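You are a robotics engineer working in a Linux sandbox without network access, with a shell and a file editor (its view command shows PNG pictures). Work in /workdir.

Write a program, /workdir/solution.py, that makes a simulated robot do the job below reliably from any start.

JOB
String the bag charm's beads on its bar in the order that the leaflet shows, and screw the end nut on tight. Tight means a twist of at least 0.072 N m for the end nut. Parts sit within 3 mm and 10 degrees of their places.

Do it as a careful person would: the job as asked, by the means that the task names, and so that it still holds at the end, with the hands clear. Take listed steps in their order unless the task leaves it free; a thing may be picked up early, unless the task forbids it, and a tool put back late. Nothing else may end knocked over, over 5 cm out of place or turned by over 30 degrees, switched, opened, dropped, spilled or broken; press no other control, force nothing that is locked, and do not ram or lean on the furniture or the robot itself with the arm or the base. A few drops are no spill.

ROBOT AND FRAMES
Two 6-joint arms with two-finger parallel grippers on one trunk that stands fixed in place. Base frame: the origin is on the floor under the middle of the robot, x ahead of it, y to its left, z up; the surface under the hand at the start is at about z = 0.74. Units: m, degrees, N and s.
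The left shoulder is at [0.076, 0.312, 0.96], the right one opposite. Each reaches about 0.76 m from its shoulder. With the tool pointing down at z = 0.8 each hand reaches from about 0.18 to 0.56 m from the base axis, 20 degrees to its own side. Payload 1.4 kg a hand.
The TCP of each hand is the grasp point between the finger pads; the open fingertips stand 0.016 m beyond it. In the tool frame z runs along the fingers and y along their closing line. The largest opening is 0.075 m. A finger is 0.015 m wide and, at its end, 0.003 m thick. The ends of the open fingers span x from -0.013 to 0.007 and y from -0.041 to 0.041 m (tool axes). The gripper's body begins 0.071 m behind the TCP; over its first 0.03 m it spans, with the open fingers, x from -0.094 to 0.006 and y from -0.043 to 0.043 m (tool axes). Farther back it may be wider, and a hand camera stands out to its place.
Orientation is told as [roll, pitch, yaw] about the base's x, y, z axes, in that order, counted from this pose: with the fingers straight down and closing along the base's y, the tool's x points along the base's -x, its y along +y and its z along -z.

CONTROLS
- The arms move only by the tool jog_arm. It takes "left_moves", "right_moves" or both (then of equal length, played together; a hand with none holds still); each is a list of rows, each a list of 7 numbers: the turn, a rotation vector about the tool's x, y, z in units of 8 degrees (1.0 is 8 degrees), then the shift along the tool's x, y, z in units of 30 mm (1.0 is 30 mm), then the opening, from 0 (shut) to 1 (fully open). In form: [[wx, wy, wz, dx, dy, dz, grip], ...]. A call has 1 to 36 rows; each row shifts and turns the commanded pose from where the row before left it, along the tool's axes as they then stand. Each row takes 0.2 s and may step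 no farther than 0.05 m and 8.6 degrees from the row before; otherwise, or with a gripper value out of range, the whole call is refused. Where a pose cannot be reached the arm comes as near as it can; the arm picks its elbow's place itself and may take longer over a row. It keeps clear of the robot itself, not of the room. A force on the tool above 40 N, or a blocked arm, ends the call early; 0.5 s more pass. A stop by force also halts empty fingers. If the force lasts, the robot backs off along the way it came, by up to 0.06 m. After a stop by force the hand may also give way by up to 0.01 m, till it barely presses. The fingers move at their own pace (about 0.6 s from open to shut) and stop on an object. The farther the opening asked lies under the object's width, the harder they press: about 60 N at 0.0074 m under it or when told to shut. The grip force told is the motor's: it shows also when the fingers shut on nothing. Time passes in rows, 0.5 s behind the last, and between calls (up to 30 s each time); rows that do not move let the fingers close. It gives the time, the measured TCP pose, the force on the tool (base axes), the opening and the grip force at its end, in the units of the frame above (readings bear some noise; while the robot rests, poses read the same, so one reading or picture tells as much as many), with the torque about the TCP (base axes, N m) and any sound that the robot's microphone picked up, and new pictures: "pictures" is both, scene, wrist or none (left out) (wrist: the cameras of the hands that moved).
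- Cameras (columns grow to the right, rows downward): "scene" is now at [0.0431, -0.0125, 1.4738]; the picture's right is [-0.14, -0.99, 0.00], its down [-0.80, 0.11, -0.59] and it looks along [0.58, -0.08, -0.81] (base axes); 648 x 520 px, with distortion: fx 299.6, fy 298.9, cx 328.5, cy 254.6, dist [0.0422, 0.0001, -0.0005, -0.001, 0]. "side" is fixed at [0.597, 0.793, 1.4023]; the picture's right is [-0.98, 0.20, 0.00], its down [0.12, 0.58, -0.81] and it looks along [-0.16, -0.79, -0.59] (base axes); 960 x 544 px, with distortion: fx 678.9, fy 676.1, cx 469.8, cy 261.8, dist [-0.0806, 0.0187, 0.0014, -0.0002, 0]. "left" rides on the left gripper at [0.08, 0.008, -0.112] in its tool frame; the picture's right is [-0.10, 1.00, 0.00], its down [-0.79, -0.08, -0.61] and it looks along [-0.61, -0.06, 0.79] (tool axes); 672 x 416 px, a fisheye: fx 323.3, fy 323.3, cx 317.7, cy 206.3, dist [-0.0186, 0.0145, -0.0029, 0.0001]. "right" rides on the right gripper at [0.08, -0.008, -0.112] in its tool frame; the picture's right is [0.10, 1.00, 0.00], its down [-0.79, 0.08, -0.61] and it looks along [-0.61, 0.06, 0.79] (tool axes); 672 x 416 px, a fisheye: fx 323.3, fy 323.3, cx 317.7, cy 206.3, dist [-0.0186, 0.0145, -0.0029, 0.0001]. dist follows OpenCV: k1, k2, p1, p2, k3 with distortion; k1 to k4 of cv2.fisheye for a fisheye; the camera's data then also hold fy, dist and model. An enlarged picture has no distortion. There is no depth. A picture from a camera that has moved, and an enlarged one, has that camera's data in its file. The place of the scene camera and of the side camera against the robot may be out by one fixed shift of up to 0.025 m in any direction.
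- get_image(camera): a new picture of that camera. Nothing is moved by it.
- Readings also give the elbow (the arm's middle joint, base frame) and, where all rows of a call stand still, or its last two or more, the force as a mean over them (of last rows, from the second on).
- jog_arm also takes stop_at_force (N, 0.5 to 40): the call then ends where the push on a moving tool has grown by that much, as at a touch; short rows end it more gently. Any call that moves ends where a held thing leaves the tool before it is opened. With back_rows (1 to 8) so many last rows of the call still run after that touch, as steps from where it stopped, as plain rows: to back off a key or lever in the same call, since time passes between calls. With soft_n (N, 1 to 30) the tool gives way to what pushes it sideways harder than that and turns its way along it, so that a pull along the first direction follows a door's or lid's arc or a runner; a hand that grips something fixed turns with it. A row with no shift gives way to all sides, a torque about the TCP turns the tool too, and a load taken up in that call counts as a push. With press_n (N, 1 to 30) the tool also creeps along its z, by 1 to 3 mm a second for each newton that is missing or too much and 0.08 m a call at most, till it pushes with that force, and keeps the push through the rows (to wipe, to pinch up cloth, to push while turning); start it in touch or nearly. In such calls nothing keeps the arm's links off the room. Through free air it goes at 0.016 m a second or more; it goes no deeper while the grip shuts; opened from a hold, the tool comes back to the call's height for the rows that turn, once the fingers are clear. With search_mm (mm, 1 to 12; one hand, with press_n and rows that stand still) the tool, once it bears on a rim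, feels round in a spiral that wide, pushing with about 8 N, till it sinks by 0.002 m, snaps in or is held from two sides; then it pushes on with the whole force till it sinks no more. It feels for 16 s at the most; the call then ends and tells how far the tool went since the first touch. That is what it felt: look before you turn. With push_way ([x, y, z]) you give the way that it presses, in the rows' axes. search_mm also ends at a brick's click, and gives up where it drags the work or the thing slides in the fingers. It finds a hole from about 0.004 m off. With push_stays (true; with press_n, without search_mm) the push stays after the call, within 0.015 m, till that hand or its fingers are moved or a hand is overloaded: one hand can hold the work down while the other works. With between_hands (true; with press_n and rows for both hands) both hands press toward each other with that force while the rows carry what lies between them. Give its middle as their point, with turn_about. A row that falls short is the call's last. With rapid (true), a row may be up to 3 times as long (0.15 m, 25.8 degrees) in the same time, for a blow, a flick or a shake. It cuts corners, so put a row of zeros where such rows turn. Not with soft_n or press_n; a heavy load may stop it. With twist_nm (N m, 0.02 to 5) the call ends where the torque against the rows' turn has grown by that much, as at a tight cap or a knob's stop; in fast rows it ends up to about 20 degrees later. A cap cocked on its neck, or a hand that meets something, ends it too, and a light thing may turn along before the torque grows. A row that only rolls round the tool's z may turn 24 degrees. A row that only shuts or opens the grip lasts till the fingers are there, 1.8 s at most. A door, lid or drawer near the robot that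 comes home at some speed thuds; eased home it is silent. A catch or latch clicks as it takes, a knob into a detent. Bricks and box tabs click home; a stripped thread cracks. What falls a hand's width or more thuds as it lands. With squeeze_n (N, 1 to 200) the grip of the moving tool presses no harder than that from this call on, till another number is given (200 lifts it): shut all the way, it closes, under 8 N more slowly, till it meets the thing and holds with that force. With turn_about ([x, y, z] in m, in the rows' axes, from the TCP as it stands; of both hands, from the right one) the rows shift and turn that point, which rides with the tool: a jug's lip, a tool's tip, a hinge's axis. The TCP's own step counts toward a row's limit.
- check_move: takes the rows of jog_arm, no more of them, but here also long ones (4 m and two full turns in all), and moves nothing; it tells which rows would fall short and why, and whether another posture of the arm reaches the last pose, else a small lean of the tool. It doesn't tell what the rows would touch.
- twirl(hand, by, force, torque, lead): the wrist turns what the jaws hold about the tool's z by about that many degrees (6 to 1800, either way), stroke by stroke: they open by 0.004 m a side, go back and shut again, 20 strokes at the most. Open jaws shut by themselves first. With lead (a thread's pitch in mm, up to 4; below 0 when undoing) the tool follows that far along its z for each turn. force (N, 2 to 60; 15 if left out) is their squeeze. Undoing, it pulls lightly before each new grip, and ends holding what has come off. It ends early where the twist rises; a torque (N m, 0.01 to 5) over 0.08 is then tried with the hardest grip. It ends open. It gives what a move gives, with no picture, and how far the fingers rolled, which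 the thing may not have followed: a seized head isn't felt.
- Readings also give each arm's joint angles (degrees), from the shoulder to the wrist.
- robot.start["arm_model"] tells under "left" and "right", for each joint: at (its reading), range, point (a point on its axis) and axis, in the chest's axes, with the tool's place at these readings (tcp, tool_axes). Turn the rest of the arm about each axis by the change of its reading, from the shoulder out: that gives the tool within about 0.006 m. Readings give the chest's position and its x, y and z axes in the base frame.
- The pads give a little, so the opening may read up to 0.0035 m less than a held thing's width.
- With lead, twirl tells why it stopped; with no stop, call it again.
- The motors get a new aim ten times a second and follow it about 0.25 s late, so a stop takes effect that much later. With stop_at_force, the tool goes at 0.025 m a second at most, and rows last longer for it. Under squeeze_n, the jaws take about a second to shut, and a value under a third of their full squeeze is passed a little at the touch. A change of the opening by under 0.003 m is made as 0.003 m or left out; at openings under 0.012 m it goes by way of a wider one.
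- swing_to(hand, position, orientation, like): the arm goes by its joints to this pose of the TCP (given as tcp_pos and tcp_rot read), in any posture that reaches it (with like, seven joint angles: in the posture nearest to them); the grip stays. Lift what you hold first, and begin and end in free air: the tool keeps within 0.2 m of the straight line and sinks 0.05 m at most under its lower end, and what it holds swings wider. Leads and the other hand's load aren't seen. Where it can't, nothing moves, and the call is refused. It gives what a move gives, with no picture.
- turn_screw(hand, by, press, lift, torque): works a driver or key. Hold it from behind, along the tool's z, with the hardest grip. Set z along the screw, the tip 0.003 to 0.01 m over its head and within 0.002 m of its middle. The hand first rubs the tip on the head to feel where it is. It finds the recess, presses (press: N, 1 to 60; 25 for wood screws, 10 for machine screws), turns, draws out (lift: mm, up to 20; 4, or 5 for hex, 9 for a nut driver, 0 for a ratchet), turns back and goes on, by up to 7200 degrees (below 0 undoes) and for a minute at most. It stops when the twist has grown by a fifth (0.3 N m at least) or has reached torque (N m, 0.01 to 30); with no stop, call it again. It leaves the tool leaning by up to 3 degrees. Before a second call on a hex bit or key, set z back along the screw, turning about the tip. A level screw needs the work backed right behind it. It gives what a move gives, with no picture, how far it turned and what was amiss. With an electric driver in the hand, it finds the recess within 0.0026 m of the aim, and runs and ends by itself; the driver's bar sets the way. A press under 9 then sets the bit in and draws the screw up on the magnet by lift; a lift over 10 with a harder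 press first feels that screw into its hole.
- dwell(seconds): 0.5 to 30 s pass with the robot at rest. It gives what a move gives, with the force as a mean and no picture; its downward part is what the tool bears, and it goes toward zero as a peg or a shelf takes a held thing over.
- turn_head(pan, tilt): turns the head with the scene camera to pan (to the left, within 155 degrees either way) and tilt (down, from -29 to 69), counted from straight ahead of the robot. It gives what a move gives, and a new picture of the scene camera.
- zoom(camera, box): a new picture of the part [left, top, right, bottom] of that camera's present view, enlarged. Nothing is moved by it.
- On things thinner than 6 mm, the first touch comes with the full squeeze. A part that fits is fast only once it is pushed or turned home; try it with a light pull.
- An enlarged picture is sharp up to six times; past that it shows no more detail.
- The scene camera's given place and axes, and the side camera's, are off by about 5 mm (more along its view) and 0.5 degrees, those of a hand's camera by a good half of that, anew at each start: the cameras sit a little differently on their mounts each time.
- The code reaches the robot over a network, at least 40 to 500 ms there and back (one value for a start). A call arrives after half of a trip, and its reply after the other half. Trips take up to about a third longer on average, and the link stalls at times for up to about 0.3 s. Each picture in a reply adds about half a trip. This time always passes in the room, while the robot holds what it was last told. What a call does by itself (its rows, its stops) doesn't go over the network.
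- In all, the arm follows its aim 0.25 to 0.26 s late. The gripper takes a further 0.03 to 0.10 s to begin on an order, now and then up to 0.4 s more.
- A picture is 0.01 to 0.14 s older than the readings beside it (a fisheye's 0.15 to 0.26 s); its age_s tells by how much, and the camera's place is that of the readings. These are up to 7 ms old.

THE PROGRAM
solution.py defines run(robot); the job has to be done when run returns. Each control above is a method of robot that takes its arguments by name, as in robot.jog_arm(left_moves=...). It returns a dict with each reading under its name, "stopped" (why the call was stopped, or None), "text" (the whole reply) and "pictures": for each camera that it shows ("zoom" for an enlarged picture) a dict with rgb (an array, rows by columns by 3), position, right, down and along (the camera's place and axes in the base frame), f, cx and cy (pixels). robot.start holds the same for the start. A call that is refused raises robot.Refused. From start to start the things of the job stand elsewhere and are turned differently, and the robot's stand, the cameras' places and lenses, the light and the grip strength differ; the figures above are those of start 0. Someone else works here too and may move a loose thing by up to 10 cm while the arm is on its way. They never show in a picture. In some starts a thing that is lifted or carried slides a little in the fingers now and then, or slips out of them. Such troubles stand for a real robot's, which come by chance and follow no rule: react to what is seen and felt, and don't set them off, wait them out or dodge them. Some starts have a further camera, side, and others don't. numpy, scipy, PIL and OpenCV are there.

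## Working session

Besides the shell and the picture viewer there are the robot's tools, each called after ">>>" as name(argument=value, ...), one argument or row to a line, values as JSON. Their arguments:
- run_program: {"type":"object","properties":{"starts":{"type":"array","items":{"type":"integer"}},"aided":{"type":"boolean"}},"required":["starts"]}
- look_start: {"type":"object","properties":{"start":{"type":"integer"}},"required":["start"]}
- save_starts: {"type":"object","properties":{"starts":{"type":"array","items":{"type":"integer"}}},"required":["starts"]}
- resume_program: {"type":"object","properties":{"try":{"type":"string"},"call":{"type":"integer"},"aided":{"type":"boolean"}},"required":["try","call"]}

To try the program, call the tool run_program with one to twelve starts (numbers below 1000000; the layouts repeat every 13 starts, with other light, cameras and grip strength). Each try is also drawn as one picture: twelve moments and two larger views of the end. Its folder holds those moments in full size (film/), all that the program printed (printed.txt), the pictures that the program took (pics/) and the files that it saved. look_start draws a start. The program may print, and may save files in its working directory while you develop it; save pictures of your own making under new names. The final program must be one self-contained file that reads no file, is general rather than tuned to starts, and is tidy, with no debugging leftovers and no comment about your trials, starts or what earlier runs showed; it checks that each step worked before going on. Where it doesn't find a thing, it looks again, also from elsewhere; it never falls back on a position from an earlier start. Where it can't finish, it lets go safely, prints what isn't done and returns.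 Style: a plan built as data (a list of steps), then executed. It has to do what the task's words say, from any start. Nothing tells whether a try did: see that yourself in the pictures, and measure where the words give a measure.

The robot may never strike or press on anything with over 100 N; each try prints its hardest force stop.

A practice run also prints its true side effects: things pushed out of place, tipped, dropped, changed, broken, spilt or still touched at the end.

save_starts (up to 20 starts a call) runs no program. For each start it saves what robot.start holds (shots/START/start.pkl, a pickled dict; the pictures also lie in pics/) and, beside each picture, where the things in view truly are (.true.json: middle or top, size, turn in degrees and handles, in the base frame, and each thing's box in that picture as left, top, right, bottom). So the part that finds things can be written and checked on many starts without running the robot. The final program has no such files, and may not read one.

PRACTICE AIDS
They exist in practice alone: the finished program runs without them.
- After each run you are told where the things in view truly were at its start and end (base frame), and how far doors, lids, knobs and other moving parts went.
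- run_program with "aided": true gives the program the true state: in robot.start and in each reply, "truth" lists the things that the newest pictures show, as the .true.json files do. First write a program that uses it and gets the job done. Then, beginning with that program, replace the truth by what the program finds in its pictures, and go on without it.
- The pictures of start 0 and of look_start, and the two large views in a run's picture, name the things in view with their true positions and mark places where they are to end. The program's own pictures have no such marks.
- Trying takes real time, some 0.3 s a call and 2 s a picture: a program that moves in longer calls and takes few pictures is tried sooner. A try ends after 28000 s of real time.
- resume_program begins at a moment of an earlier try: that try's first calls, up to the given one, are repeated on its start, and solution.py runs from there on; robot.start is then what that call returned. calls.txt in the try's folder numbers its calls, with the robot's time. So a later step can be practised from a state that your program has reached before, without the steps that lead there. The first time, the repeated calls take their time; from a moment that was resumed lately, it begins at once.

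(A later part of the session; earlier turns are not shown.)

```bash
cd /workdir && sed -n 1010,1480p solution.py
```

```text
    """Poses a short way apart from begin to end, along which the joints turn evenly."""
    first, last = chain.inverse(begin.p, begin.R), chain.inverse(end.p, end.R)
    count = int(np.ceil(max(norm(end.p - begin.p) / 0.013, np.abs(last - first).max() / 3) - 0.05))
    return [chain.forward(first + (last - first) * (k + 1) / count) for k in range(count)]


# ---------------------------------------------------------------------------------------- choosing grasps

LEANS = np.array([-33, -24, -15, -6, 3, 12, 21, 30, 35, 40, 45])
THREADING_LEANS = (30, 35, 40, 45)
REGRASP_COST = 6.0
UPRIGHT = 13.0


def upward(shape, axis):
    return -axis if shape.mirrored and axis[2] < 0 else axis


def tilt_of(shape, axis):
    return angle_between(upward(shape, axis), UP)


def over_foot(foot, yaw, tilt, rise=0.0, ahead=0.0):
    """Tool positions and axes that put the fingers' lowest edge just over a foot point."""
    R = lean(yaw, tilt)
    edge = TIPS + np.interp(tilt, [-30, 0, 35], [-6 * MM, 0, CORNER[0]])[..., None] * [1, 0, 0]
    forward = euler('Z', yaw)[..., 0]
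    p = foot + np.asarray(2 * MM + rise)[..., None] * UP + np.asarray(ahead)[..., None] * forward
    return p - (R @ edge[..., None])[..., 0], R


def reach_cost(arm, p, R, lifts):
    margin = np.min([arm.chain.margin(p + lift * UP, R) for lift in lifts], axis=0)
    return np.where(margin > 5, np.maximum(22 - margin, 0) / 9, np.inf)


@dataclass
class Grasp:
    arm: Arm
    yaw: float
    tilt: float
    rise: float
    ahead: float
    opening: float
    cost: float

    def pose(self, shape, part):
        """The hand's pose. It stays short of a glossy ball, whose mirroring rim makes it look farther than it is.

        A tall part is left to stand out under the fingers, where it shows from the side.
        """
        depth, ahead = shape.depth(part.R), self.ahead - (3 if shape is ROUND else 1) * MM
        return Pose(*over_foot(part.p - depth * UP, self.yaw, self.tilt, max(self.rise, depth - 7.5 * MM), ahead))

    def like(self, other):
        return self.arm is other.arm and abs(wrap(self.yaw - other.yaw)) < 16 and abs(self.tilt - other.tilt) < 11


def jaw_cost(shape, part, closing):
    """How badly jaws closing along these level directions would seat on a part."""
    if shape is ROUND:
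        return 0.0 * closing[:, 0]
    if tilt_of(shape, part.axis) > 35:
        off = np.abs(wrap(azimuth(closing) - azimuth(part.axis), 90))
        return 0.0 * off if shape is MELON else np.where(off < 13, off / 8, np.inf)
    if not shape.sides:
        return 0.0 * closing[:, 0]
    pitch = 360 / shape.sides
    return (np.abs(wrap(azimuth(closing @ part.R) - pitch / 2, pitch)) / 25) ** 2


def grasps(site, arm, sighting):
    """For each bearing and lean of the hand, the best way to take a part without touching anything else."""
    shape, part = sighting.kind.shape, sighting.pose
    yaws = np.arange(-180, 180, 6) + (azimuth(part.axis) if tilt_of(shape, part.axis) > UPRIGHT else 0)
    yaw, tilt = grid(wrap(yaws), LEANS)
    foot = part.p - shape.depth(part.R) * UP
    p, R = over_foot(foot, yaw, tilt)
    cost = (reach_cost(arm, p, R, (0, 0.06)) + jaw_cost(shape, part, R[..., 1])
            + np.abs(wrap(yaw - azimuth(part.p - arm.chain.base))) / 120 + np.abs(tilt - 38) / 60)
    yaw, tilt, cost = (column[np.isfinite(cost)] for column in (yaw, tilt, cost))
    solids = [solid for solid in site.solids(but=sighting) if solid.distance(part.p) < 0.22]
    across = np.ptp(shape.corners @ part.R.T @ lean(yaw, tilt)[..., 1].T, axis=0)
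    variants = [(rise * MM, ahead * MM, play * MM) for rise in (0, 2, 4) for ahead in (0, 3, -3) for play in (15, 9)]
    costs = []
    for rise, ahead, play in variants:
        p, R = over_foot(foot + 3 * MM * UP, yaw, tilt, rise, ahead)
        gap = clearance(solids, hand_balls(np.median(across) + play), p, R) / MM if len(yaw) else cost
        shallow = max(0.0, rise + abs(ahead) + 6 * MM - shape.depth(part.R)) / MM
        costs.append(cost + np.maximum(3.5 - gap, 0) * 1.2 + np.where(gap < -1, np.inf, 0) + 0.4 * shallow
                     + (rise + abs(ahead)) / (5 * MM) + (15 * MM - play) / (8 * MM))
    costs = np.array(costs)
    return [Grasp(arm, yaw[k], tilt[k], *variants[best][:2], across[k] + variants[best][2], costs[best, k])
            for k, best in enumerate(costs.argmin(0)) if np.isfinite(costs[best, k])]


@dataclass
class Station:
    """How to work at the bar: the holding hand's bearing, how far it can turn a nut, and poses to watch from."""
    cost: float = np.inf
    yaw: float = 0.0
    tilt: float = 0.0
    sweep: float = 0.0
    watches: tuple = ()


def viewpoints(site, watcher, holding, yaw):
    """Up to three poses from which the watcher sees the bar's tip across the holder's view, and the first's cost."""
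    across, distance, dip, aside = grid(range(70, 131, 10), [0.19, 0.215, 0.24, 0.27], [15, 22], range(-36, 37, 12))
    bearing = yaw - watcher.sign * across
    eye = site.furniture.tip - euler('ZY', bearing, dip)[..., 0] * distance[:, None]
    R = lean(bearing + aside, 55)
    p = eye - R @ watcher.mount.p
    cost = (reach_cost(watcher, p, R, (0, 0.02)) + np.abs(across - 105) / 25 + (distance - 0.19) / 0.06
            + np.abs(aside) / 70 + dip / 50)
    near = np.argsort(cost)[:90]
    gap = clearance(site.hand_solids(holding) + site.solids()[:5], hand_balls(0.05), p[near], R[near])
    cost = cost[near] + np.where(gap > 0.015, np.maximum(0.035 - gap, 0) / 0.015, np.inf)
    chosen = []
    for k in near[np.argsort(cost)[:np.isfinite(cost).sum()]]:
        if all(abs(across[k] - across[other]) > 10 or dip[k] != dip[other] for other in chosen):
            chosen.append(k)
    return cost.min(), tuple(Pose(p[k], R[k]) for k in chosen[:3])


def station(site, arm, tilt, turning):
    """The best station for an arm that leans by tilt, with reach to spare for the errors of its readings."""
    yaws = np.arange(-110, 111, 10)
    p, R = over_foot(site.furniture.tip, yaws, tilt + 0 * yaws)
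    costs = reach_cost(arm, p, R, (-0.015, 0.045))
    stretched = reach_cost(arm, p + 8 * MM * unit((p - arm.chain.base) * [1, 1, 0]), R, (0.045,))
    best = Station()
    for k in np.flatnonzero(np.isfinite(costs + stretched)):
        sweep = min(90, 10 * (k - np.flatnonzero(np.append(True, np.isinf(costs[:k]))).max()))
        cost, watches = viewpoints(site, site.other(arm), Pose(p[k], R[k]), yaws[k])
        cost += max(costs[k], stretched[k])
        if turning:
            cost += (90 - sweep) / 15 if sweep >= 40 else np.inf
        if cost < best.cost:
            best = Station(cost, yaws[k], tilt, sweep, watches)
    return best


class Bench:
    """Free places on the table to set a part down for a better grasp, with what each way of reaching them costs."""
    YAWS = np.arange(-180, 180, 12)

    def __init__(self, site, sighting, stations):
        solids = site.solids(but=sighting)
        spots = np.column_stack(grid(np.arange(0.3, 0.47, 0.03), np.arange(-0.3, 0.31, 0.04), [TABLE]))
        room = np.min([solid.distance(spots + 8 * MM * UP) for solid in solids[2:]], axis=0)
        self.spots = spots[room > 0.035]
        spot, yaw, tilt = grid(np.arange(len(self.spots)), self.YAWS, LEANS)
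        p, R = over_foot(self.spots[spot], yaw, tilt)
        large = hand_balls(0.035)[hand_balls(0.035)[:, 3] > 6 * MM]
        self.costs = {}
        for arm in site.arms:
            cost = reach_cost(arm, p, R, (0, 0.06)) + np.abs(wrap(yaw - azimuth(p - arm.chain.base))) / 120
            open_ = np.isfinite(cost)
            cost[open_] += np.where(clearance(solids, large, p[open_], R[open_]) > 6 * MM, 0, np.inf)
            self.costs[arm] = cost.reshape(len(self.spots), len(self.YAWS), len(LEANS))
        self.to_bar = np.min([self.costs[arm][..., list(LEANS).index(tilt)].min(1) + place.cost
                              for (arm, tilt), place in stations.items()], axis=0)
        self.to_stand = np.min([costs[..., -1] for costs in self.costs.values()], axis=0)

    def best_put(self, arm, shape, axis, origin):
        """The cost, spot, bearing and lean for setting down a part whose axis is given in the tool's frame."""
        best = (np.inf,)
        carry = norm(self.spots - origin)[:, None] / 0.5
        for k, R in enumerate(lean(0, LEANS)):
            way = upward(shape, R @ axis)
            off = angle_between(way, UP)
            if off < 17:
                onward = np.minimum(self.to_bar, self.to_bar.min() + REGRASP_COST)[:, None] + off / 8
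            else:
                ends = (0, 180) if shape.mirrored and off > 84 else (0,)
                stand = np.min([np.roll(self.to_stand, -round((azimuth(-way) + end) / 12), 1) for end in ends], axis=0)
                astray = min(abs(off - rest) for rest in shape.rests[1:])
                onward = REGRASP_COST + self.to_bar.min() + np.minimum(stand, REGRASP_COST) + (astray / 7) ** 2
            cost = self.costs[arm][..., k] + onward + carry
            if cost.min() < best[0]:
                spot, yaw = np.unravel_index(cost.argmin(), cost.shape)
                best = (cost.min(), self.spots[spot], self.YAWS[yaw], LEANS[k])
        return best


def choose_grasp(site, sighting, stations, failed, present=None):
    """The grasp that gets a part onto the bar most surely, and whether it can go there without being set down."""
    shape = sighting.kind.shape
    options = [grasp for arm in site.arms for grasp in grasps(site, arm, sighting)]
    for grasp in options:
        grasp.cost += 2.5 * sum(grasp.like(other) for other in failed)
        grasp.cost -= 1.5 * (present is not None and grasp.like(present))
    upright = tilt_of(shape, sighting.pose.axis) < UPRIGHT
    plans = [(grasp.cost + stations[grasp.arm, grasp.tilt].cost, grasp, True) for grasp in options
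             if upright and grasp.tilt in THREADING_LEANS]
    if min([plan[0] for plan in plans], default=np.inf) > min(place.cost for place in stations.values()) + REGRASP_COST:
        bench = Bench(site, sighting, stations)
        plans += [(grasp.cost + REGRASP_COST + bench.best_put(
            grasp.arm, shape, lean(grasp.yaw, grasp.tilt).T @ sighting.pose.axis, sighting.pose.p)[0], grasp, False)
            for grasp in options]
    cost, grasp, to_bar = min(plans, key=lambda plan: plan[0], default=(np.inf, None, False))
    if not np.isfinite(cost):
        raise Trouble(f'no hand can take the {sighting.kind.name} where it lies')
    return grasp, to_bar


# ---------------------------------------------------------------------------------------- handling a part

SQUEEZE = 20.0


class Lost(Trouble):
    """A part is not where it was thought to be."""


def looks_right(arm, view, kind, pose):
    """Whether the colour at a pose suits the kind, and suits no other kind of the same shape better."""
    colours = view.colours_about(pose.p, 0.7 * kind.shape.radius) / arm.grey
    tints = colours * np.mean(kind.brightness) / np.median(colours.max(1))
    rivals = [other.misfit(colours) for other in BEADS if other.shape is kind.shape and other is not kind]
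    return kind.misfit(tints) < 1.3 and kind.misfit(colours) < min(rivals, default=np.inf)


def recognise(arm, kind, centre, reach):
    """The pose of a part that lies somewhere about centre, as the hand's camera sees it."""
    shape, view, others = kind.shape, arm.look(centre, reach + 0.022), []
    for _ in range(3):
        fit = find(view, shape, centre, shape.attitudes(shape.rests), reach, (0.94, 1, 1.06), hidden=others, tries=6)
        if fit.outline < 0.7 or fit.score < 25:
            turns = shape.attitudes(range(0, 91 if shape.mirrored else 121, 15), 15)
            loose = find(view, shape, fit.pose.p, turns, 8 * MM, (0.97, 1.03), hidden=others, tries=6)
            fit = loose if loose.score > fit.score + 3 else fit
        right = looks_right(arm, view, kind, fit.pose)
        if right and fit.score > 9:
            return fit.pose
        others.append(fit.pose.place(shape.corners))
    raise Lost(f'the {kind.name} is not where it was seen')


def nudges(shape, pose, about, spread):
    """A pose's axes, and the same tipped about a direction and spun about its own axis."""
    spins = euler('Z', np.arange(0, 360 / shape.sides, 12) if shape.sides else [0])
    return [turned(about * np.radians(tip)) @ pose.R @ spin for tip in range(-spread, spread + 1, 12) for spin in spins]


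def follow(arm, kind, pose):
    """Looks again at a part that was seen a moment ago."""
    view = arm.look(pose.p, 0.028)
    fit = find(view, kind.shape, pose.p, nudges(kind.shape, pose, UP, 0), 8 * MM, (0.97, 1, 1.03), tilt=5)
    if fit.score < 9:
        return recognise(arm, kind, pose.p, 0.015)
    return view.steadied(fit.pose, pose)


def check_hold(arm, view=None):
    """Finds how the part lies between the fingers now, and gives its pose."""
    shape, part = arm.kind.shape, arm.pose @ arm.hold
    if arm.width < 5 * MM:
        raise Lost(f'the {arm.kind.name} is not in the hand')
    view = view or arm.look(part.p, 0.028)
    fit = find(view, shape, part.p, nudges(shape, part, arm.pose.R[:, 1], 12), 7 * MM, (0.98, 1.02), tilt=12)
    if fit.outline < 0.55:
        tilts = range(0, 91 if shape.mirrored else 181, 15)
        loose = find(view, shape, part.p, shape.attitudes(tilts, 15), 10 * MM, (0.96, 1, 1.04), tries=6)
        fit = loose if loose.score > fit.score + 5 else fit
    if fit.score > 5:
        arm.hold = arm.pose.inverse() @ view.steadied(fit.pose, part)
    return arm.pose @ arm.hold


def straddle(grasp, kind, part):
    """Lines the open fingers up over a part by eye and lowers them straight down around it; gives its pose."""
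    arm, shape = grasp.arm, kind.shape
    above, drift = UP * (2 * shape.depth(part.R) + 3 * MM), np.zeros(3)
    for turn in range(8):
        arm.ease(grasp.pose(shape, part).shifted(above - drift))
        part = follow(arm, kind, part)
        miss = grasp.pose(shape, part).p - arm.pose.p
        if norm((miss - drift)[:2]) > (1.3 + 0.35 * turn) * MM:
            continue
        arm.shift((miss[2] + 2 * MM) * UP)
        low = follow(arm, kind, part)
        miss = grasp.pose(shape, low).p - arm.pose.p
        if norm(miss[:2]) < (2.4 + 0.3 * turn) * MM:
            arm.shift(min(miss[2] - 0.7 * MM, 0.0) * UP)
            if arm.pose.p[2] > grasp.pose(shape, low).p[2] + 6 * MM:
                break
            return low
        drift = drift - 0.7 * miss * [1, 1, 0]
        arm.shift(above)
    raise Trouble(f'the fingers could not get down around the {kind.name}')


def pick(grasp, kind, part):
    arm = grasp.arm
    part = straddle(grasp, kind, part)
    arm.grip(0, squeeze_n=SQUEEZE)
    if not 6 * MM < arm.width < 2 * kind.shape.extent:
        raise Trouble(f'the fingers missed the {kind.name}')
    arm.kind, arm.hold = kind, arm.pose.inverse() @ part
    arm.shift(0.03 * UP)
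    check_hold(arm)


def lower_to_touch(arm, most, step=3 * MM):
    """Lowers the hand by steps till it stays behind its aim; tells whether it did."""
    lags = [arm.pose.p[2] - arm.aim.p[2]]
    for _ in range(int(most / step) + 1):
        arm.shift(-step * UP, step / 2)
        lags.append(arm.pose.p[2] - arm.aim.p[2])
        if len(lags) > 2 and lags[-1] - lags[-3] > 1.2 * step and lags[-1] - lags[-2] > 0.6 * step:
            return True
    return False


def let_go(arm):
    arm.grip(arm.opening or arm.width + 0.016)
    arm.kind = arm.hold = None
    arm.shift(0.035 * UP, 7 * MM)


def set_down(site, arm, stations):
    """Puts the held part on a free spot of the table, standing if the hand can turn that far; gives its sighting."""
    kind = arm.kind
    cost, *put = Bench(site, None, stations).best_put(arm, kind.shape, arm.hold.axis, arm.pose.p)
    if not np.isfinite(cost):
        raise Trouble(f'there is no place to put the {kind.name}')
    spot, yaw, tilt = put
    R = lean(yaw, tilt)
    part = Pose(spot + kind.shape.depth(R @ arm.hold.R) * UP, R @ arm.hold.R)
    site.travel(arm, (part @ arm.hold.inverse()).shifted(0.02 * UP))
    if not lower_to_touch(arm, 0.042):
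        raise Trouble('the hand did not feel the table')
    let_go(arm)
    return Sighting(kind, part, 100.0)


# ------------------------------------------------------------------------------------------- at the bar

class Askew(Trouble):
    """The held part has to be set down and taken anew."""


def thread_shows(patch, tip):
    """How much more ridged the picture is on the thread under a tip than around it."""
    across, along = grid(np.array([-3.6, -1.1, 0, 1.1, 3.6]) * MM, np.arange(-13, 4.5, 0.25) * MM)
    ripple = patch.ripple(tip.p + np.outer(across, patch.camera.R[:, 0]) + np.outer(along, tip.axis))
    thread = (np.abs(across) < 2 * MM) & (along > -8.8 * MM) & (along < 0.3 * MM)
    return ripple[thread].mean() - ripple[~thread].mean()


def find_tip(view, bar, guess, reach, hidden=(), ranging=True):
    """The pose of the bar's tip; its distance is judged by its size if ranging, and else kept as guessed.

    The outline gives the bar's line, and the thread's ridges tell where along that the tip is.
    """
    def merit(pose):
        return patch.rate(bar, pose, 2.0).score + 40 * thread_shows(patch, pose)

    turns = euler('XY', *grid([-4, 0, 4], [-4, 0, 4])) if reach > 0.01 else [guess.R]
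    scales = (0.92, 1, 1.08) if reach > 0.01 and ranging else (1,)
    freedom = dict(depth=(4 if ranging else 0.3) * MM, tilt=3)
    line = find(view, bar, guess.p, turns, reach, scales, 11, 6, hidden, **freedom).pose
    line = line.shifted(line.axis * (line.axis @ (view.level_with(guess.p, line.p) - line.p)))
    patch = Patch(view, line.p, reach + bar.extent, 11, 1.0, hidden)
    best = max((line.shifted(way * line.axis) for way in np.arange(-reach, reach, 0.3 * MM)), key=merit)
    fit = patch.refine(bar, best, 0.3 * MM, **freedom)
    if merit(fit.pose) < 22:
        raise Trouble("the hand's camera does not show the bar's tip")
    return fit.pose


def find_hand(view, holder, guess, reaches, hidden):
    """The pose of a hand that holds a part, by its fingers as the other hand's camera sees them from the side.

    The near finger's end counts threefold, as ridges higher up run alongside its long edges.
    """
    tips = guess @ Pose(TIPS, np.eye(3))
    eye, sight = tips.local(view.camera.p), unit(tips.p - view.camera.p)
    near = np.sign(eye[1])
    ahead = [finger(holder.width, near, 45).corners, holder.hold.place(holder.kind.shape.corners) - TIPS]
    end, far = finger(holder.width, near, 4), finger(holder.width, -near, 24).past(eye, ahead, 1.5 * MM)
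    jaws, fits = finger(holder.width, near, 24).joined(end).joined(end).joined(far), []
    for reach in reaches:
        angles = np.radians([-8, -4, 0, 4, 8] if reach > 0.01 else [0])
        turns = [turned(roll * sight + yaw * UP) @ tips.R for roll in angles for yaw in angles]
        fits.append(find(view, jaws, tips.p, turns, reach, (1,), 5, 6, hidden, faint=0.09, depth=1 * MM, tilt=2))
        if fits[-1].score > 36:
            break
    fit = max(fits, key=lambda one: one.score - (norm(one.pose.p - tips.p) / (9 * MM)) ** 2)
    if fit.score < 17:
        raise Trouble(f"the other hand's camera does not show the {holder.side} fingers")
    return Pose(view.level_with(fit.pose.p, tips.p), fit.pose.R) @ Pose(-TIPS, np.eye(3))


def find_held(view, holder, hand):
    """The fit of a held part seen from the side, looked for along the line on which the holder's camera sees it."""
    shape, part = holder.kind.shape, hand @ holder.hold
    along = unit(holder.hold.p - holder.pose.local(holder.eye))
    line = hand.R @ along
    across = unit(np.cross(line, np.cross(UP, line)))
    near = min((hand.place(corners) for corners in holder.fingers()), key=lambda c: norm(c[-1] - view.camera.p))
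    turns = [part.R @ spin for spin in euler('Z', np.arange(-12, 13, 6) if shape.sides else [0])]
    fits = [find(view, shape, part.p + way * line + MM * across, turns, 2.4 * MM, tries=3, hidden=[near],
                 depth=2 * MM, tilt=2.5) for way in np.arange(-8, 5, 4) * MM]
    strays = np.array([view.level_with(fit.pose.p, part.p) - part.p for fit in fits]) / MM
    best = np.argmax([fit.score for fit in fits] - 0.04 * (strays @ line) ** 2 - 0.6 * (strays @ across - 1) ** 2)
    holder.hold = holder.hold.shifted(strays[best] @ line * MM * along)
    return fits[best]


def mouth(shape, part):
    return part.p + shape.bottom * upward(shape, part.axis)


class Threading:
    """One hand holds a part over the bar and the other watches from the side; each has its own idea of the tip.

    offset is the way from the tip to the part's lower mouth, tilt the turn from the bar's axis to the part's,
    and between takes poses from the holder's readings to the watcher's.
    """
    HOVER, NEAR, GAP = 0.045, 0.014, 5 * MM

    def __init__(self, site, holder, place):
        self.site, self.holder, self.watcher, self.place = site, holder, site.other(holder), place
        self.shape, self.bar = holder.kind.shape, site.bar
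        self.tips = {arm: Pose(site.furniture.tip, np.eye(3)) for arm in site.arms}
        self.offset = self.tilt = self.between = None

    def hover(self, height):
        """Brings the part upright over the tip."""
        R = lean(self.place.yaw, self.place.tilt)
        middle = self.tips[self.holder].p + (height - self.shape.bottom) * UP
        self.site.travel(self.holder, Pose(middle - R @ self.holder.hold.p, R))

    def sight_tip(self):
        holder, shape = self.holder, self.shape
        part = check_hold(holder)
        view = holder.look(self.tips[holder].p - 6 * MM * UP, 0.05)
        self.tips[holder] = find_tip(view, self.bar, self.tips[holder], 0.036, [part.place(shape.corners)])
        self.offset = mouth(shape, part) - self.tips[holder].p

    def bring_watcher(self, watch):
        """Lowers the part to near the tip, and lets the other hand's camera find first the fingers and then the tip."""
        holder, watcher = self.holder, self.watcher
        holder.ease(holder.pose.shifted(self.NEAR * UP - self.offset))
        self.site.travel(watcher, watch)
        guess = holder.pose.shifted(self.site.furniture.tip - self.tips[holder].p)
        hand = find_hand(watcher.look(guess.p, 0.075), holder, guess, (0.022, 0.042), self.blinkers())
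        self.between = hand @ holder.pose.inverse()
        tip = Pose(self.between.place(self.tips[holder].p), np.eye(3))
        hidden = [(hand @ holder.hold).place(self.shape.corners), *map(hand.place, holder.fingers())]
        self.tips[watcher] = find_tip(watcher.look(tip.p, 0.035), self.bar, tip, 0.014, hidden, self.site.free < 0.012)

    def attempt(self, work, height=HOVER):
        """Does some work at the tip; after trouble the part goes straight back up and is watched from elsewhere."""
        for watch in self.place.watches:
            self.hover(height)
            above = self.holder.aim.p[2]
            try:
                self.sight_tip()
                self.bring_watcher(watch)
                return work()
            except Trouble as trouble:
                self.holder.shift(max(above - self.holder.aim.p[2], 0) * UP, 2.5 * MM)
                if isinstance(trouble, (Askew, Lost)) or watch is self.place.watches[-1]:
                    raise

    def blinkers(self):
        return [self.watcher.pose.place(corners) for corners in self.watcher.fingers()]
```

```bash
cd /workdir && sed -n 1480,1968p solution.py
```

```text
        return [self.watcher.pose.place(corners) for corners in self.watcher.fingers()]

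    def gauge(self, tip_shows=True):
        """Measures the offset and the tilt with both cameras; tells whether they saw everything and agree."""
        holder, watcher, shape = self.holder, self.watcher, self.shape
        middle = (holder.pose.place(holder.hold.p) + self.tips[holder].p) / 2
        half = 0.028 + max(0.0, middle[2] - self.tips[holder].p[2])
        own, side = holder.look(middle, half), watcher.look(self.between.place(middle + 4 * MM * UP), half + 4 * MM)
        part, guess = check_hold(holder, own), self.between @ holder.pose
        hand = find_hand(side, holder, guess, (9 * MM, 0.02), self.blinkers())
        self.between = self.between.shifted(hand.place(TIPS) - guess.place(TIPS))
        beside = find_held(side, holder, hand)
        tips_seen, rays, eyes, leans = 0, [], [], []
        for arm, view, seen, reach in (holder, own, part, 8 * MM), (watcher, side, beside.pose, 4 * MM):
            if tip_shows:
                with suppress(Trouble):
                    self.tips[arm] = find_tip(view, self.bar, self.tips[arm], reach, [seen.place(shape.corners)],
                                              ranging=arm is holder)
                    tips_seen += 1
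            plumb = turned(np.cross(self.tips[arm].axis, UP))
            rays.append(plumb @ unit(mouth(shape, seen) - view.camera.p))
            eyes.append(plumb @ (view.camera.p - self.tips[arm].p))
            leans.append(plumb @ upward(shape, seen.axis) - UP)
        across = unit(np.cross(rays[0], UP))
        planes = np.outer(across, across), np.eye(3) - np.outer(rays[1], rays[1])
        self.offset = np.linalg.solve(sum(planes), planes[0] @ eyes[0] + planes[1] @ eyes[1])
        self.tilt = np.cross(UP, np.linalg.solve(sum(planes) + 9 * np.outer(UP, UP),
                                                 planes[0] @ leans[0] + planes[1] @ leans[1]))
        discord = np.cross(across, rays[0]) @ (self.offset - eyes[0])
        sure = tips_seen == 2 and beside.score > 4 and abs(discord) < 4.5 * MM
        return sure

    def align(self, ahead=0.0):
        """Eases the part over the tip till its mouth is a little above it, and in line with the bar or so far ahead."""
        holder, doubts = self.holder, 0
        place = self.GAP * UP + ahead * euler('Z', self.place.yaw)[:, 0]
        for turn in range(12):
            sure = self.gauge()
            aside, tilt = norm((place - self.offset)[:2]), np.degrees(norm(self.tilt))
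            if turn and aside < 1.7 * MM and -6 * MM < self.offset[2] < -1.0 * MM:
                return
            if not sure:
                doubts += 1
                if doubts > 2:
                    raise Trouble(f'the cameras do not agree on where the {holder.kind.name} is')
                holder.shift(4 * MM * UP)
                continue
            if tilt > 22:
                raise Askew(f'the {holder.kind.name} lies askew in the hand')
            if aside < min(0.55 + 0.08 * turn, 1.2) * MM and self.offset[2] < 9 * MM and tilt < 5.5 + turn:
                return
            goal = holder.pose.shifted((place - self.offset) * (1.0 if aside > 1.2 * MM else 0.8))
            if tilt > 5 and turn < 6:
                goal = goal.swung(mouth(self.shape, goal @ holder.hold), -0.7 * self.tilt)
            if holder.chain.margin(goal.p, goal.R) < 1:
                raise Askew(f'the hand cannot hold the {holder.kind.name} upright over the bar')
            holder.ease(goal)
        raise Trouble(f'the {holder.kind.name} would not settle over the bar')

    def lower(self, depth):
        """Lowers the part till the tip is about depth inside it; tells whether it went."""
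        for push in range(4):
            entered = self.offset[2] < -2 * MM
            if push > 1 and not entered:
                break
            self.holder.shift(-(self.offset[2] + (depth if entered else 4 * MM)) * UP, 1.2 * MM)
            self.gauge(tip_shows=False)
            if norm(self.offset[:2]) > 5 * MM:
                break
            if self.offset[2] < -0.6 * depth:
                return True
        return False

    def put_on(self):
        """Gets a bead well over the tip, trying a little ahead of it and behind it if need be, and lets it go."""
        for ahead in 0, 1.3 * MM, -1.3 * MM:
            self.align(ahead)
            if self.lower(min(1.6 * self.shape.top, 11 * MM)):
                return let_go(self.holder)
            self.holder.shift((self.GAP + 10 * MM - self.offset[2]) * UP, 2 * MM)
        raise Trouble(f'the {self.holder.kind.name} does not go over the tip')


class Screwing(Threading):
    """Turns the nut down the bar in strokes about the bar's axis, with the hand leaning as it holds it.

    begin is the hand's aim at the start of a stroke, and seat the nut's place in the tool's frame.
    """
    LEAD_IN, PROBE, MOST_TURNS = 8.0, 18.0, 13
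    SQUEEZE, OPENING, TWIST = 45.0, 0.044, 0.09

    def __init__(self, site, holder, place):
        super().__init__(site, holder, place)
        self.begin, self.seat, self.angle, self.turns = None, None, 0.0, 0.0
        self.trims, self.stray = np.zeros((2, 3)), np.zeros(3)
        self.twists, self.gaps = [], []
        self.foot = site.furniture.block.p

    def aim_at(self, angle):
        """The hand's aim at an angle of the stroke, counted clockwise, trimmed between the stroke's two ends."""
        trim = self.trims[0] + (self.trims[1] - self.trims[0]) * angle / self.place.sweep
        return self.begin.swung(self.begin.place(self.seat), -np.radians(angle) * UP).shifted(trim)

    def swing(self, angle, sink=0.0):
        """Turns the hand about the nut to an angle of the stroke, sinking on the way."""
        parts = [*np.linspace(0, 1, int(abs(angle - self.angle) / 7.5) + 2)[1:], 1, 1]
        way = [self.aim_at(self.angle + part * (angle - self.angle)).shifted(-part * sink * UP) for part in parts]
        self.angle = angle
        self.holder.move(*way)

    def rehearse(self):
        """Makes a stroke in the air to learn how far the nut would stray from the bar in it."""
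        holder = self.holder
        self.seat = holder.hold.p
        self.hover(0.03)
        self.sight_tip()
        self.begin, before, tip = holder.aim, holder.pose.place(self.seat), self.tips[holder]
        self.swing(self.place.sweep)
        self.sight_tip()
        self.stray = (holder.pose.place(self.seat) - self.tips[holder].p) - (before - tip.p)
        self.trims[1] = -self.stray
        self.tips[holder] = tip

    def miss(self):
        """How far the nut is from its seat between the open fingers.

        The nut mirrors its surroundings along its outline, so its distance is taken from the beads under it.
        """
        guess = self.holder.pose.place(self.seat)
        view = self.holder.look(guess - 0.012 * UP, 0.038)
        last = self.site.strung[-1].shape
        rise = (last.top + 3 * MM - NUT.bottom) * UP
        crown = self.site.crown(view.camera.p - guess + rise, NUT.corners + rise)
        beads = find(view, crown, guess - rise, last.attitudes([0]), 0.014, (0.94, 0.98, 1.02, 1.06), tries=6,
                     depth=8 * MM, tilt=3)
        if beads.score < 10:
            raise Trouble("the hand's camera does not show the beads under the end nut")
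        place = beads.pose.place(rise)
        nut = find(view, NUT, place, [beads.pose.R], 4 * MM, depth=2 * MM, tilt=2)
        if nut.score < 8:
            raise Lost('the end nut is not on the bar')
        place = view.level_with(nut.pose.p, place)
        self.gaps.append(place[2] + NUT.bottom - beads.pose.p[2] - last.top)
        return place - guess

    def regrip(self):
        """Goes back with open fingers to where a stroke begins, till they stand well around the nut, and grips it."""
        for turn in range(7):
            self.swing(0)
            self.swing(self.LEAD_IN)
            miss = self.miss()
            fine = norm(miss) < (2.5 + 0.5 * turn) * MM
            self.trims[0] += miss * (0.4 if fine else 0.75)
            if fine:
                self.holder.grip(0, squeeze_n=self.SQUEEZE)
                if self.holder.width > 0.8 * NUT.width:
                    return
                self.holder.grip(self.OPENING)
        raise Trouble('the fingers would not settle around the end nut')

    def stroke(self, sink=0.0):
        """Turns the gripped nut and lets go of it; tells whether it resisted with well over the 0.072 N m asked for.

        The twist is read early and at the end, as a tight nut slips in the fingers. The arm's own friction is in
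        the readings, so they are compared with those of the first strokes, in which the nut ran free.
        """
        self.turns += (self.place.sweep - self.angle) / 360
        try:
            self.swing(self.PROBE)
            early = self.holder.torque[2]
            self.swing(self.place.sweep, sink)
            self.twists.append((early, self.holder.torque[2]))
        finally:
            self.holder.grip(self.OPENING)
        with suppress(Trouble):
            rehearsed = self.trims[0] - self.stray
            self.trims[1] = rehearsed + np.clip(self.trims[1] + 0.4 * self.miss() - rehearsed, -8 * MM, 8 * MM)
        return (self.twists[-1] - np.median(self.twists[:15], 0)).max() > self.TWIST

    def set_on(self):
        """Lowers the nut onto the tip.

        The thread catches as soon as the nut is down, and lifting the nut then would lift the bar out of the block.
        """
        holder = self.holder
        self.attempt(self.gauge)
        self.site.park(self.watcher)
        self.rehearse()
        self.attempt(self.align, 0.03)
        self.seat, holder.kind, holder.hold = holder.hold.p, None, None
        holder.shift(-(self.offset[2] + 5 * MM) * UP, 1.2 * MM)
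        self.begin, self.angle = holder.aim, 0.0
        self.site.park(self.watcher)

    def start(self):
        """Sets the nut on the tip and gives it its first turn with a light push."""
        self.set_on()
        self.stroke(1.5 * MM)
        seat = Pose(*over_foot(NUT.bottom * UP, 0.0, self.place.tilt, -3 * MM, -2 * MM)).local(np.zeros(3))
        self.begin, self.seat = self.begin @ Pose(self.seat - seat, np.eye(3)), seat
        while self.turns < 0.8:
            self.regrip()
            self.stroke(1.5 * MM)

    def come_back(self):
        """Brings the open fingers down around the nut again if they have left it."""
        holder, foot = self.holder, self.site.furniture.block.p
        self.begin, self.foot = self.begin.shifted(foot - self.foot), foot
        if norm(holder.aim.p - self.aim_at(self.angle).p) > 0.02:
            holder.opening, self.angle = self.OPENING, 0.0
            self.site.travel(holder, self.aim_at(0).shifted(0.04 * UP))
            holder.shift(self.aim_at(0).p - holder.aim.p)

    def tighten(self):
        """Turns the nut till it is seen down on the beads and has resisted a whole turn of strokes.

        The twist already rises at times while the nut draws the beads together, which takes less than a turn.
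        """
        self.come_back()
        resisted = 0.0
        while self.turns < self.MOST_TURNS:
            self.regrip()
            resisted = max(0.0, resisted + (1 if self.stroke() else -1) * (self.place.sweep - self.LEAD_IN))
            if resisted >= 360 and np.median(self.gaps[-3:]) < 2 * MM:
                return let_go(self.holder)
        raise Trouble('the end nut does not get tight')


# ---------------------------------------------------------------------------------------------- the job

class Job:
    """What the robot knows of the job so far, and the actions from which the plan is made."""
    HEAD_POSES = [(5, 55), (-6, 50), (15, 52), (0, 60)]

    def __init__(self, robot):
        self.robot = robot
        self.arms = [Arm(robot, 'left'), Arm(robot, 'right')]
        self.site = Site(self.arms)
        self.whole, self.head_turns = None, 0
        self.order, self.stations, self.screwing = [], {}, None
        self.failed_grasps, self.false_sightings, self.offered = [], [], None

    def turn_head(self):
        pan, tilt = self.HEAD_POSES[self.head_turns % len(self.HEAD_POSES)]
        self.head_turns += 1
        self.whole = self.robot.turn_head(pan=pan, tilt=tilt)['pictures']['scene']

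    def zoom(self, centre, width):
        """An enlarged picture from the scene camera, about width across at centre."""
        whole = View(self.whole)
        size = np.array(whole.rgb.shape[1::-1]) - 1
        half = np.minimum(size / size[0] * whole.K[0, 0] * width / 2 / norm(centre - whole.camera.p), size / 2)
        middle = np.clip(whole.pixel(centre - self.site.offset), half, size - half)
        reply = self.robot.zoom(camera='scene', box=[int(v) for v in (*middle - half, *middle + half)])
        view = View(reply['pictures']['zoom'])
        view.camera = view.camera.shifted(self.site.offset)
        return view

    def nearer_arm(self, point):
        return min(self.arms, key=lambda arm: norm(arm.chain.base - point))

    def peer_at(self, point, height, back, tilt=45):
        """Puts the nearer hand where its camera has a point in view, with the fingers above and short of it."""
        arm = self.nearer_arm(point)
        arm.opening = WIDEST
        self.site.park(self.site.other(arm))
        yaw = azimuth(point - arm.chain.base) + arm.sign * 10 * (self.head_turns % 3 - 1)
        self.site.travel(arm, Pose(*over_foot(point + height * UP, yaw, tilt, ahead=-back)))
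        return arm

    def clear_hands(self):
        """Takes both hands out of the way. One that was left holding a part puts it down and is trusted less."""
        for arm in self.arms:
            if arm.kind:
                arm.shift(0.02 * UP)
            if arm.kind and arm.width > 5 * MM:
                stations = self.stations[arm.kind is END_NUT]
                for tilt in THREADING_LEANS:
                    stations[arm, tilt].cost += 1.0
                self.site.park(self.site.other(arm))
                self.site.sightings.insert(0, set_down(self.site, arm, stations))
            elif arm.opening == 0 or arm.pose.p[2] < 0.9:
                let_go(arm)
        for arm in self.arms:
            self.site.park(arm)

    def see_furniture(self):
        """The leaflet, the boards and the block, each time seen with the head turned another way."""
        self.turn_head()
        furniture = Furniture.seen_in(self.zoom(np.array([0.6, 0.05, 0.79]), 1.0 if self.head_turns % 3 else 1.3))
        if furniture is None:
            raise Trouble('the block with the bar and the leaflet were not found')
        return furniture

    def look_round(self):
        """Finds the furniture and reads the order of the beads."""
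        self.clear_hands()
        self.site.furniture = self.see_furniture()
        self.clear_hands()
        leaflet = self.site.furniture.leaflet
        self.order = read_leaflet(self.zoom(leaflet.p, 0.58), leaflet)

    def calibrate(self):
        for arm in self.arms:
            arm.calibrate()

    def register(self):
        """Shifts what the scene camera saw to where a hand sees the bar, and plans how to work there."""
        site, tip = self.site, self.site.furniture.tip
        view = self.peer_at(tip, 0.035, 0.04).look(tip, 0.065)
        shift = (find_tip(view, site.bar, Pose(tip, np.eye(3)), 0.045).p - tip) * [1, 1, 0]
        site.offset = site.offset + shift
        for pose in site.furniture.leaflet, site.furniture.block, *site.furniture.boards:
            pose.p = pose.p + shift
        self.plan_stations()

    def plan_stations(self):
        self.stations = {turning: {(arm, tilt): station(self.site, arm, tilt, turning)
                                   for arm in self.arms for tilt in THREADING_LEANS} for turning in (False, True)}

    def note(self, sightings):
        """Keeps the likeliest sighting for each place, with less trust in those that proved false before."""
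        for one in sightings:
            one.score *= 0.4 ** sum(one.kind is false.kind and norm(one.pose.p - false.pose.p) < 0.015
                                    for false in self.false_sightings)
        self.site.sightings = apart(self.site.sightings + sightings, 0.012)

    def scan_table(self, rows, reach):
        """Looks for the loose parts with the scene camera, in rows so far ahead of the bar."""
        furniture, found = self.site.furniture, []
        kinds = [kind for kind in BEADS + [END_NUT] if kind not in self.site.strung]
        for x, y in zip(*grid(rows, np.arange(-reach, reach + 0.01, 0.19))):
            centre = np.array([furniture.block.p[0] + x, furniture.block.p[1] + y, BOARD_TOP])
            found += sight_parts(self.zoom(centre, 0.3), centre, furniture, kinds)
        self.note(found)

    def survey(self):
        self.clear_hands()
        self.site.sightings = []
        self.scan_table([0.03, -0.16], 0.38)

    def regroup(self):
        """Looks at the whole table anew. The block counts as moved only if two looks agree on its new place."""
        self.clear_hands()
        known, seen = self.site.furniture, self.see_furniture()
        if len(seen.boards) >= len(known.boards):
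            known.boards, known.leaflet = seen.boards, seen.leaflet
        if norm(seen.block.p - known.block.p) > 0.012 > norm(seen.block.p - self.see_furniture().block.p):
            known.block = seen.block
            self.plan_stations()
        self.survey()

    def search(self, kind):
        """Looks for a part with the hands' cameras from close by, spot by spot, till one shows it plainly."""
        furniture = self.site.furniture
        for x, y in zip(*grid([-0.02, 0.1, -0.15], [0.08, 0.21, 0.34, -0.08, -0.21, -0.34])):
            spot = np.array([furniture.block.p[0] + x, furniture.block.p[1] + y, BOARD_TOP])
            try:
                view = self.peer_at(spot, 0.1, 0.08, 20).look(spot, 0.11)
            except Trouble:
                continue
            self.note(sight_parts(view, spot, furniture, [kind]))
            if self.trust(kind) > 14:
                return

    def trust(self, kind):
        return getattr(self.site.best(kind), 'score', 0.0)

    def locate(self, kind):
        """The best sighting of a part; while that is doubtful, it looks farther afield and then from close by."""
        doubts = sum(false.kind is kind for false in self.false_sightings)
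        if self.trust(kind) < (12 if doubts else 8):
            self.clear_hands()
            self.scan_table([0.18, 0.0, -0.15, -0.3], 0.475)
        if self.trust(kind) < (12 if doubts > 1 else 5):
            self.search(kind)
        if self.site.best(kind) is None:
            raise Lost(f'the {kind.name} was not found')
        return self.site.best(kind)

    def take(self, kind):
        """Picks a part up; gives the arm and its station, or no station if the part has to be set down again."""
        site, stations, sighting = self.site, self.stations[kind is END_NUT], self.locate(kind)
        grasp = part = None
        self.false_sightings.append(sighting)
        for turn in range(4):
            chosen, to_bar = choose_grasp(site, sighting, stations, self.failed_grasps, grasp)
            settled, grasp = grasp and (chosen.like(grasp) or turn == 3 and chosen.arm is grasp.arm), chosen
            grasp.arm.opening = grasp.opening
            if settled:
                break
            self.failed_grasps.append(grasp)
            site.park(site.other(grasp.arm))
            site.travel(grasp.arm, grasp.pose(kind.shape, sighting.pose).shifted(0.055 * UP))
            part = recognise(grasp.arm, kind, sighting.pose.p, 0.03)
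            sighting.pose = Pose(sighting.pose.p, part.R)
            self.failed_grasps.pop()
        self.false_sightings.pop()
        self.failed_grasps.append(grasp)
        pick(grasp, kind, part)
        self.failed_grasps.clear()
        site.forget(sighting)
        return grasp.arm, stations[grasp.arm, grasp.tilt] if to_bar else None

    def fetch(self, kind):
        """Gets a part into a hand that can hold it upright over the bar, setting it down between grasps as needed."""
        for _ in range(5):
            arm, place = self.take(kind)
            if place:
                self.offered = kind
                return arm, place
            self.site.sightings.insert(0, set_down(self.site, arm, self.stations[kind is END_NUT]))
        raise Trouble(f'the {kind.name} would not stand upright')

    def on_bar(self, kind):
        """Whether a part sits on top of the strung beads, by the scene camera or else by a hand's camera."""
        shape, furniture = kind.shape, self.site.furniture
        place = furniture.tip - (self.site.free - shape.top) * UP
        self.clear_hands()
        view = self.zoom(place, 0.3)
        fit = find(view, shape, place, shape.attitudes([0]), 5 * MM, per_mm=3.6, depth=2 * MM, tilt=3)
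        misfit = kind.misfit(view.colours_about(fit.pose.p, 0.7 * shape.radius) / furniture.table_colour(view, place))
        if fit.score > 9 and misfit < 0.7 and norm(view.level_with(fit.pose.p, place) - place) < 4 * MM:
            return True
        try:
            seen = recognise(self.peer_at(place, 0.04, 0.06), kind, place, 0.02)
        except Lost:
            return False
        return tilt_of(shape, seen.axis) < 20 and norm(seen.p - place) < 0.022

    def string(self, kind):
        if not (self.offered is kind and self.on_bar(kind)):
            threading = Threading(self.site, *self.fetch(kind))
            threading.attempt(threading.put_on)
            if not self.on_bar(kind):
                raise Lost(f'the {kind.name} is not on the bar')
        self.site.strung.append(kind)

    def start_nut(self):
        if not (self.screwing and self.screwing.holder.kind is None and self.on_bar(END_NUT)):
            self.screwing = Screwing(self.site, *self.fetch(END_NUT))
            self.screwing.start()

    def tighten_nut(self):
        try:
            self.screwing.tighten()
        except Lost:
            self.regroup()
            self.start_nut()
            self.screwing.tighten()


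@dataclass
class Step:
    """An action that raises Trouble unless it is seen to have worked, and what to do before trying it again."""
    title: str
    action: callable
    regroup: callable
    attempts: int = 4


def execute(plan):
    """Carries out the steps in order, regrouping and trying again after trouble; gives those that are left undone."""
    for number, step in enumerate(plan):
        for attempt in range(step.attempts):
            try:
                if attempt:
                    step.regroup()
                step.action()
                break
            except (Trouble, ValueError, cv2.error) as trouble:
                print(f'Trying to {step.title}: {trouble}.')
        else:
            return plan[number:]
    return []


def run(robot):
    job = Job(robot)
    undone = execute([Step('find the bar and read the leaflet', job.look_round, job.clear_hands),
                      Step("check the hands' cameras", job.calibrate, job.clear_hands),
                      Step('measure where the bar stands', job.register, job.look_round),
                      Step('find the parts', job.survey, job.clear_hands)])
    plan = [*[Step(f'string the {kind.name}', partial(job.string, kind), job.regroup, 10) for kind in job.order],
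            Step('start the end nut', job.start_nut, job.regroup, 10),
            Step('screw the end nut tight', job.tighten_nut, job.regroup, 6)]
    undone = undone + plan if undone else execute(plan)
    undone += execute([Step('take the hands clear', job.clear_hands, lambda: None)])
    print('Not done: ' + '; '.join(step.title for step in undone) + '.' if undone else 'The charm is finished.')
```

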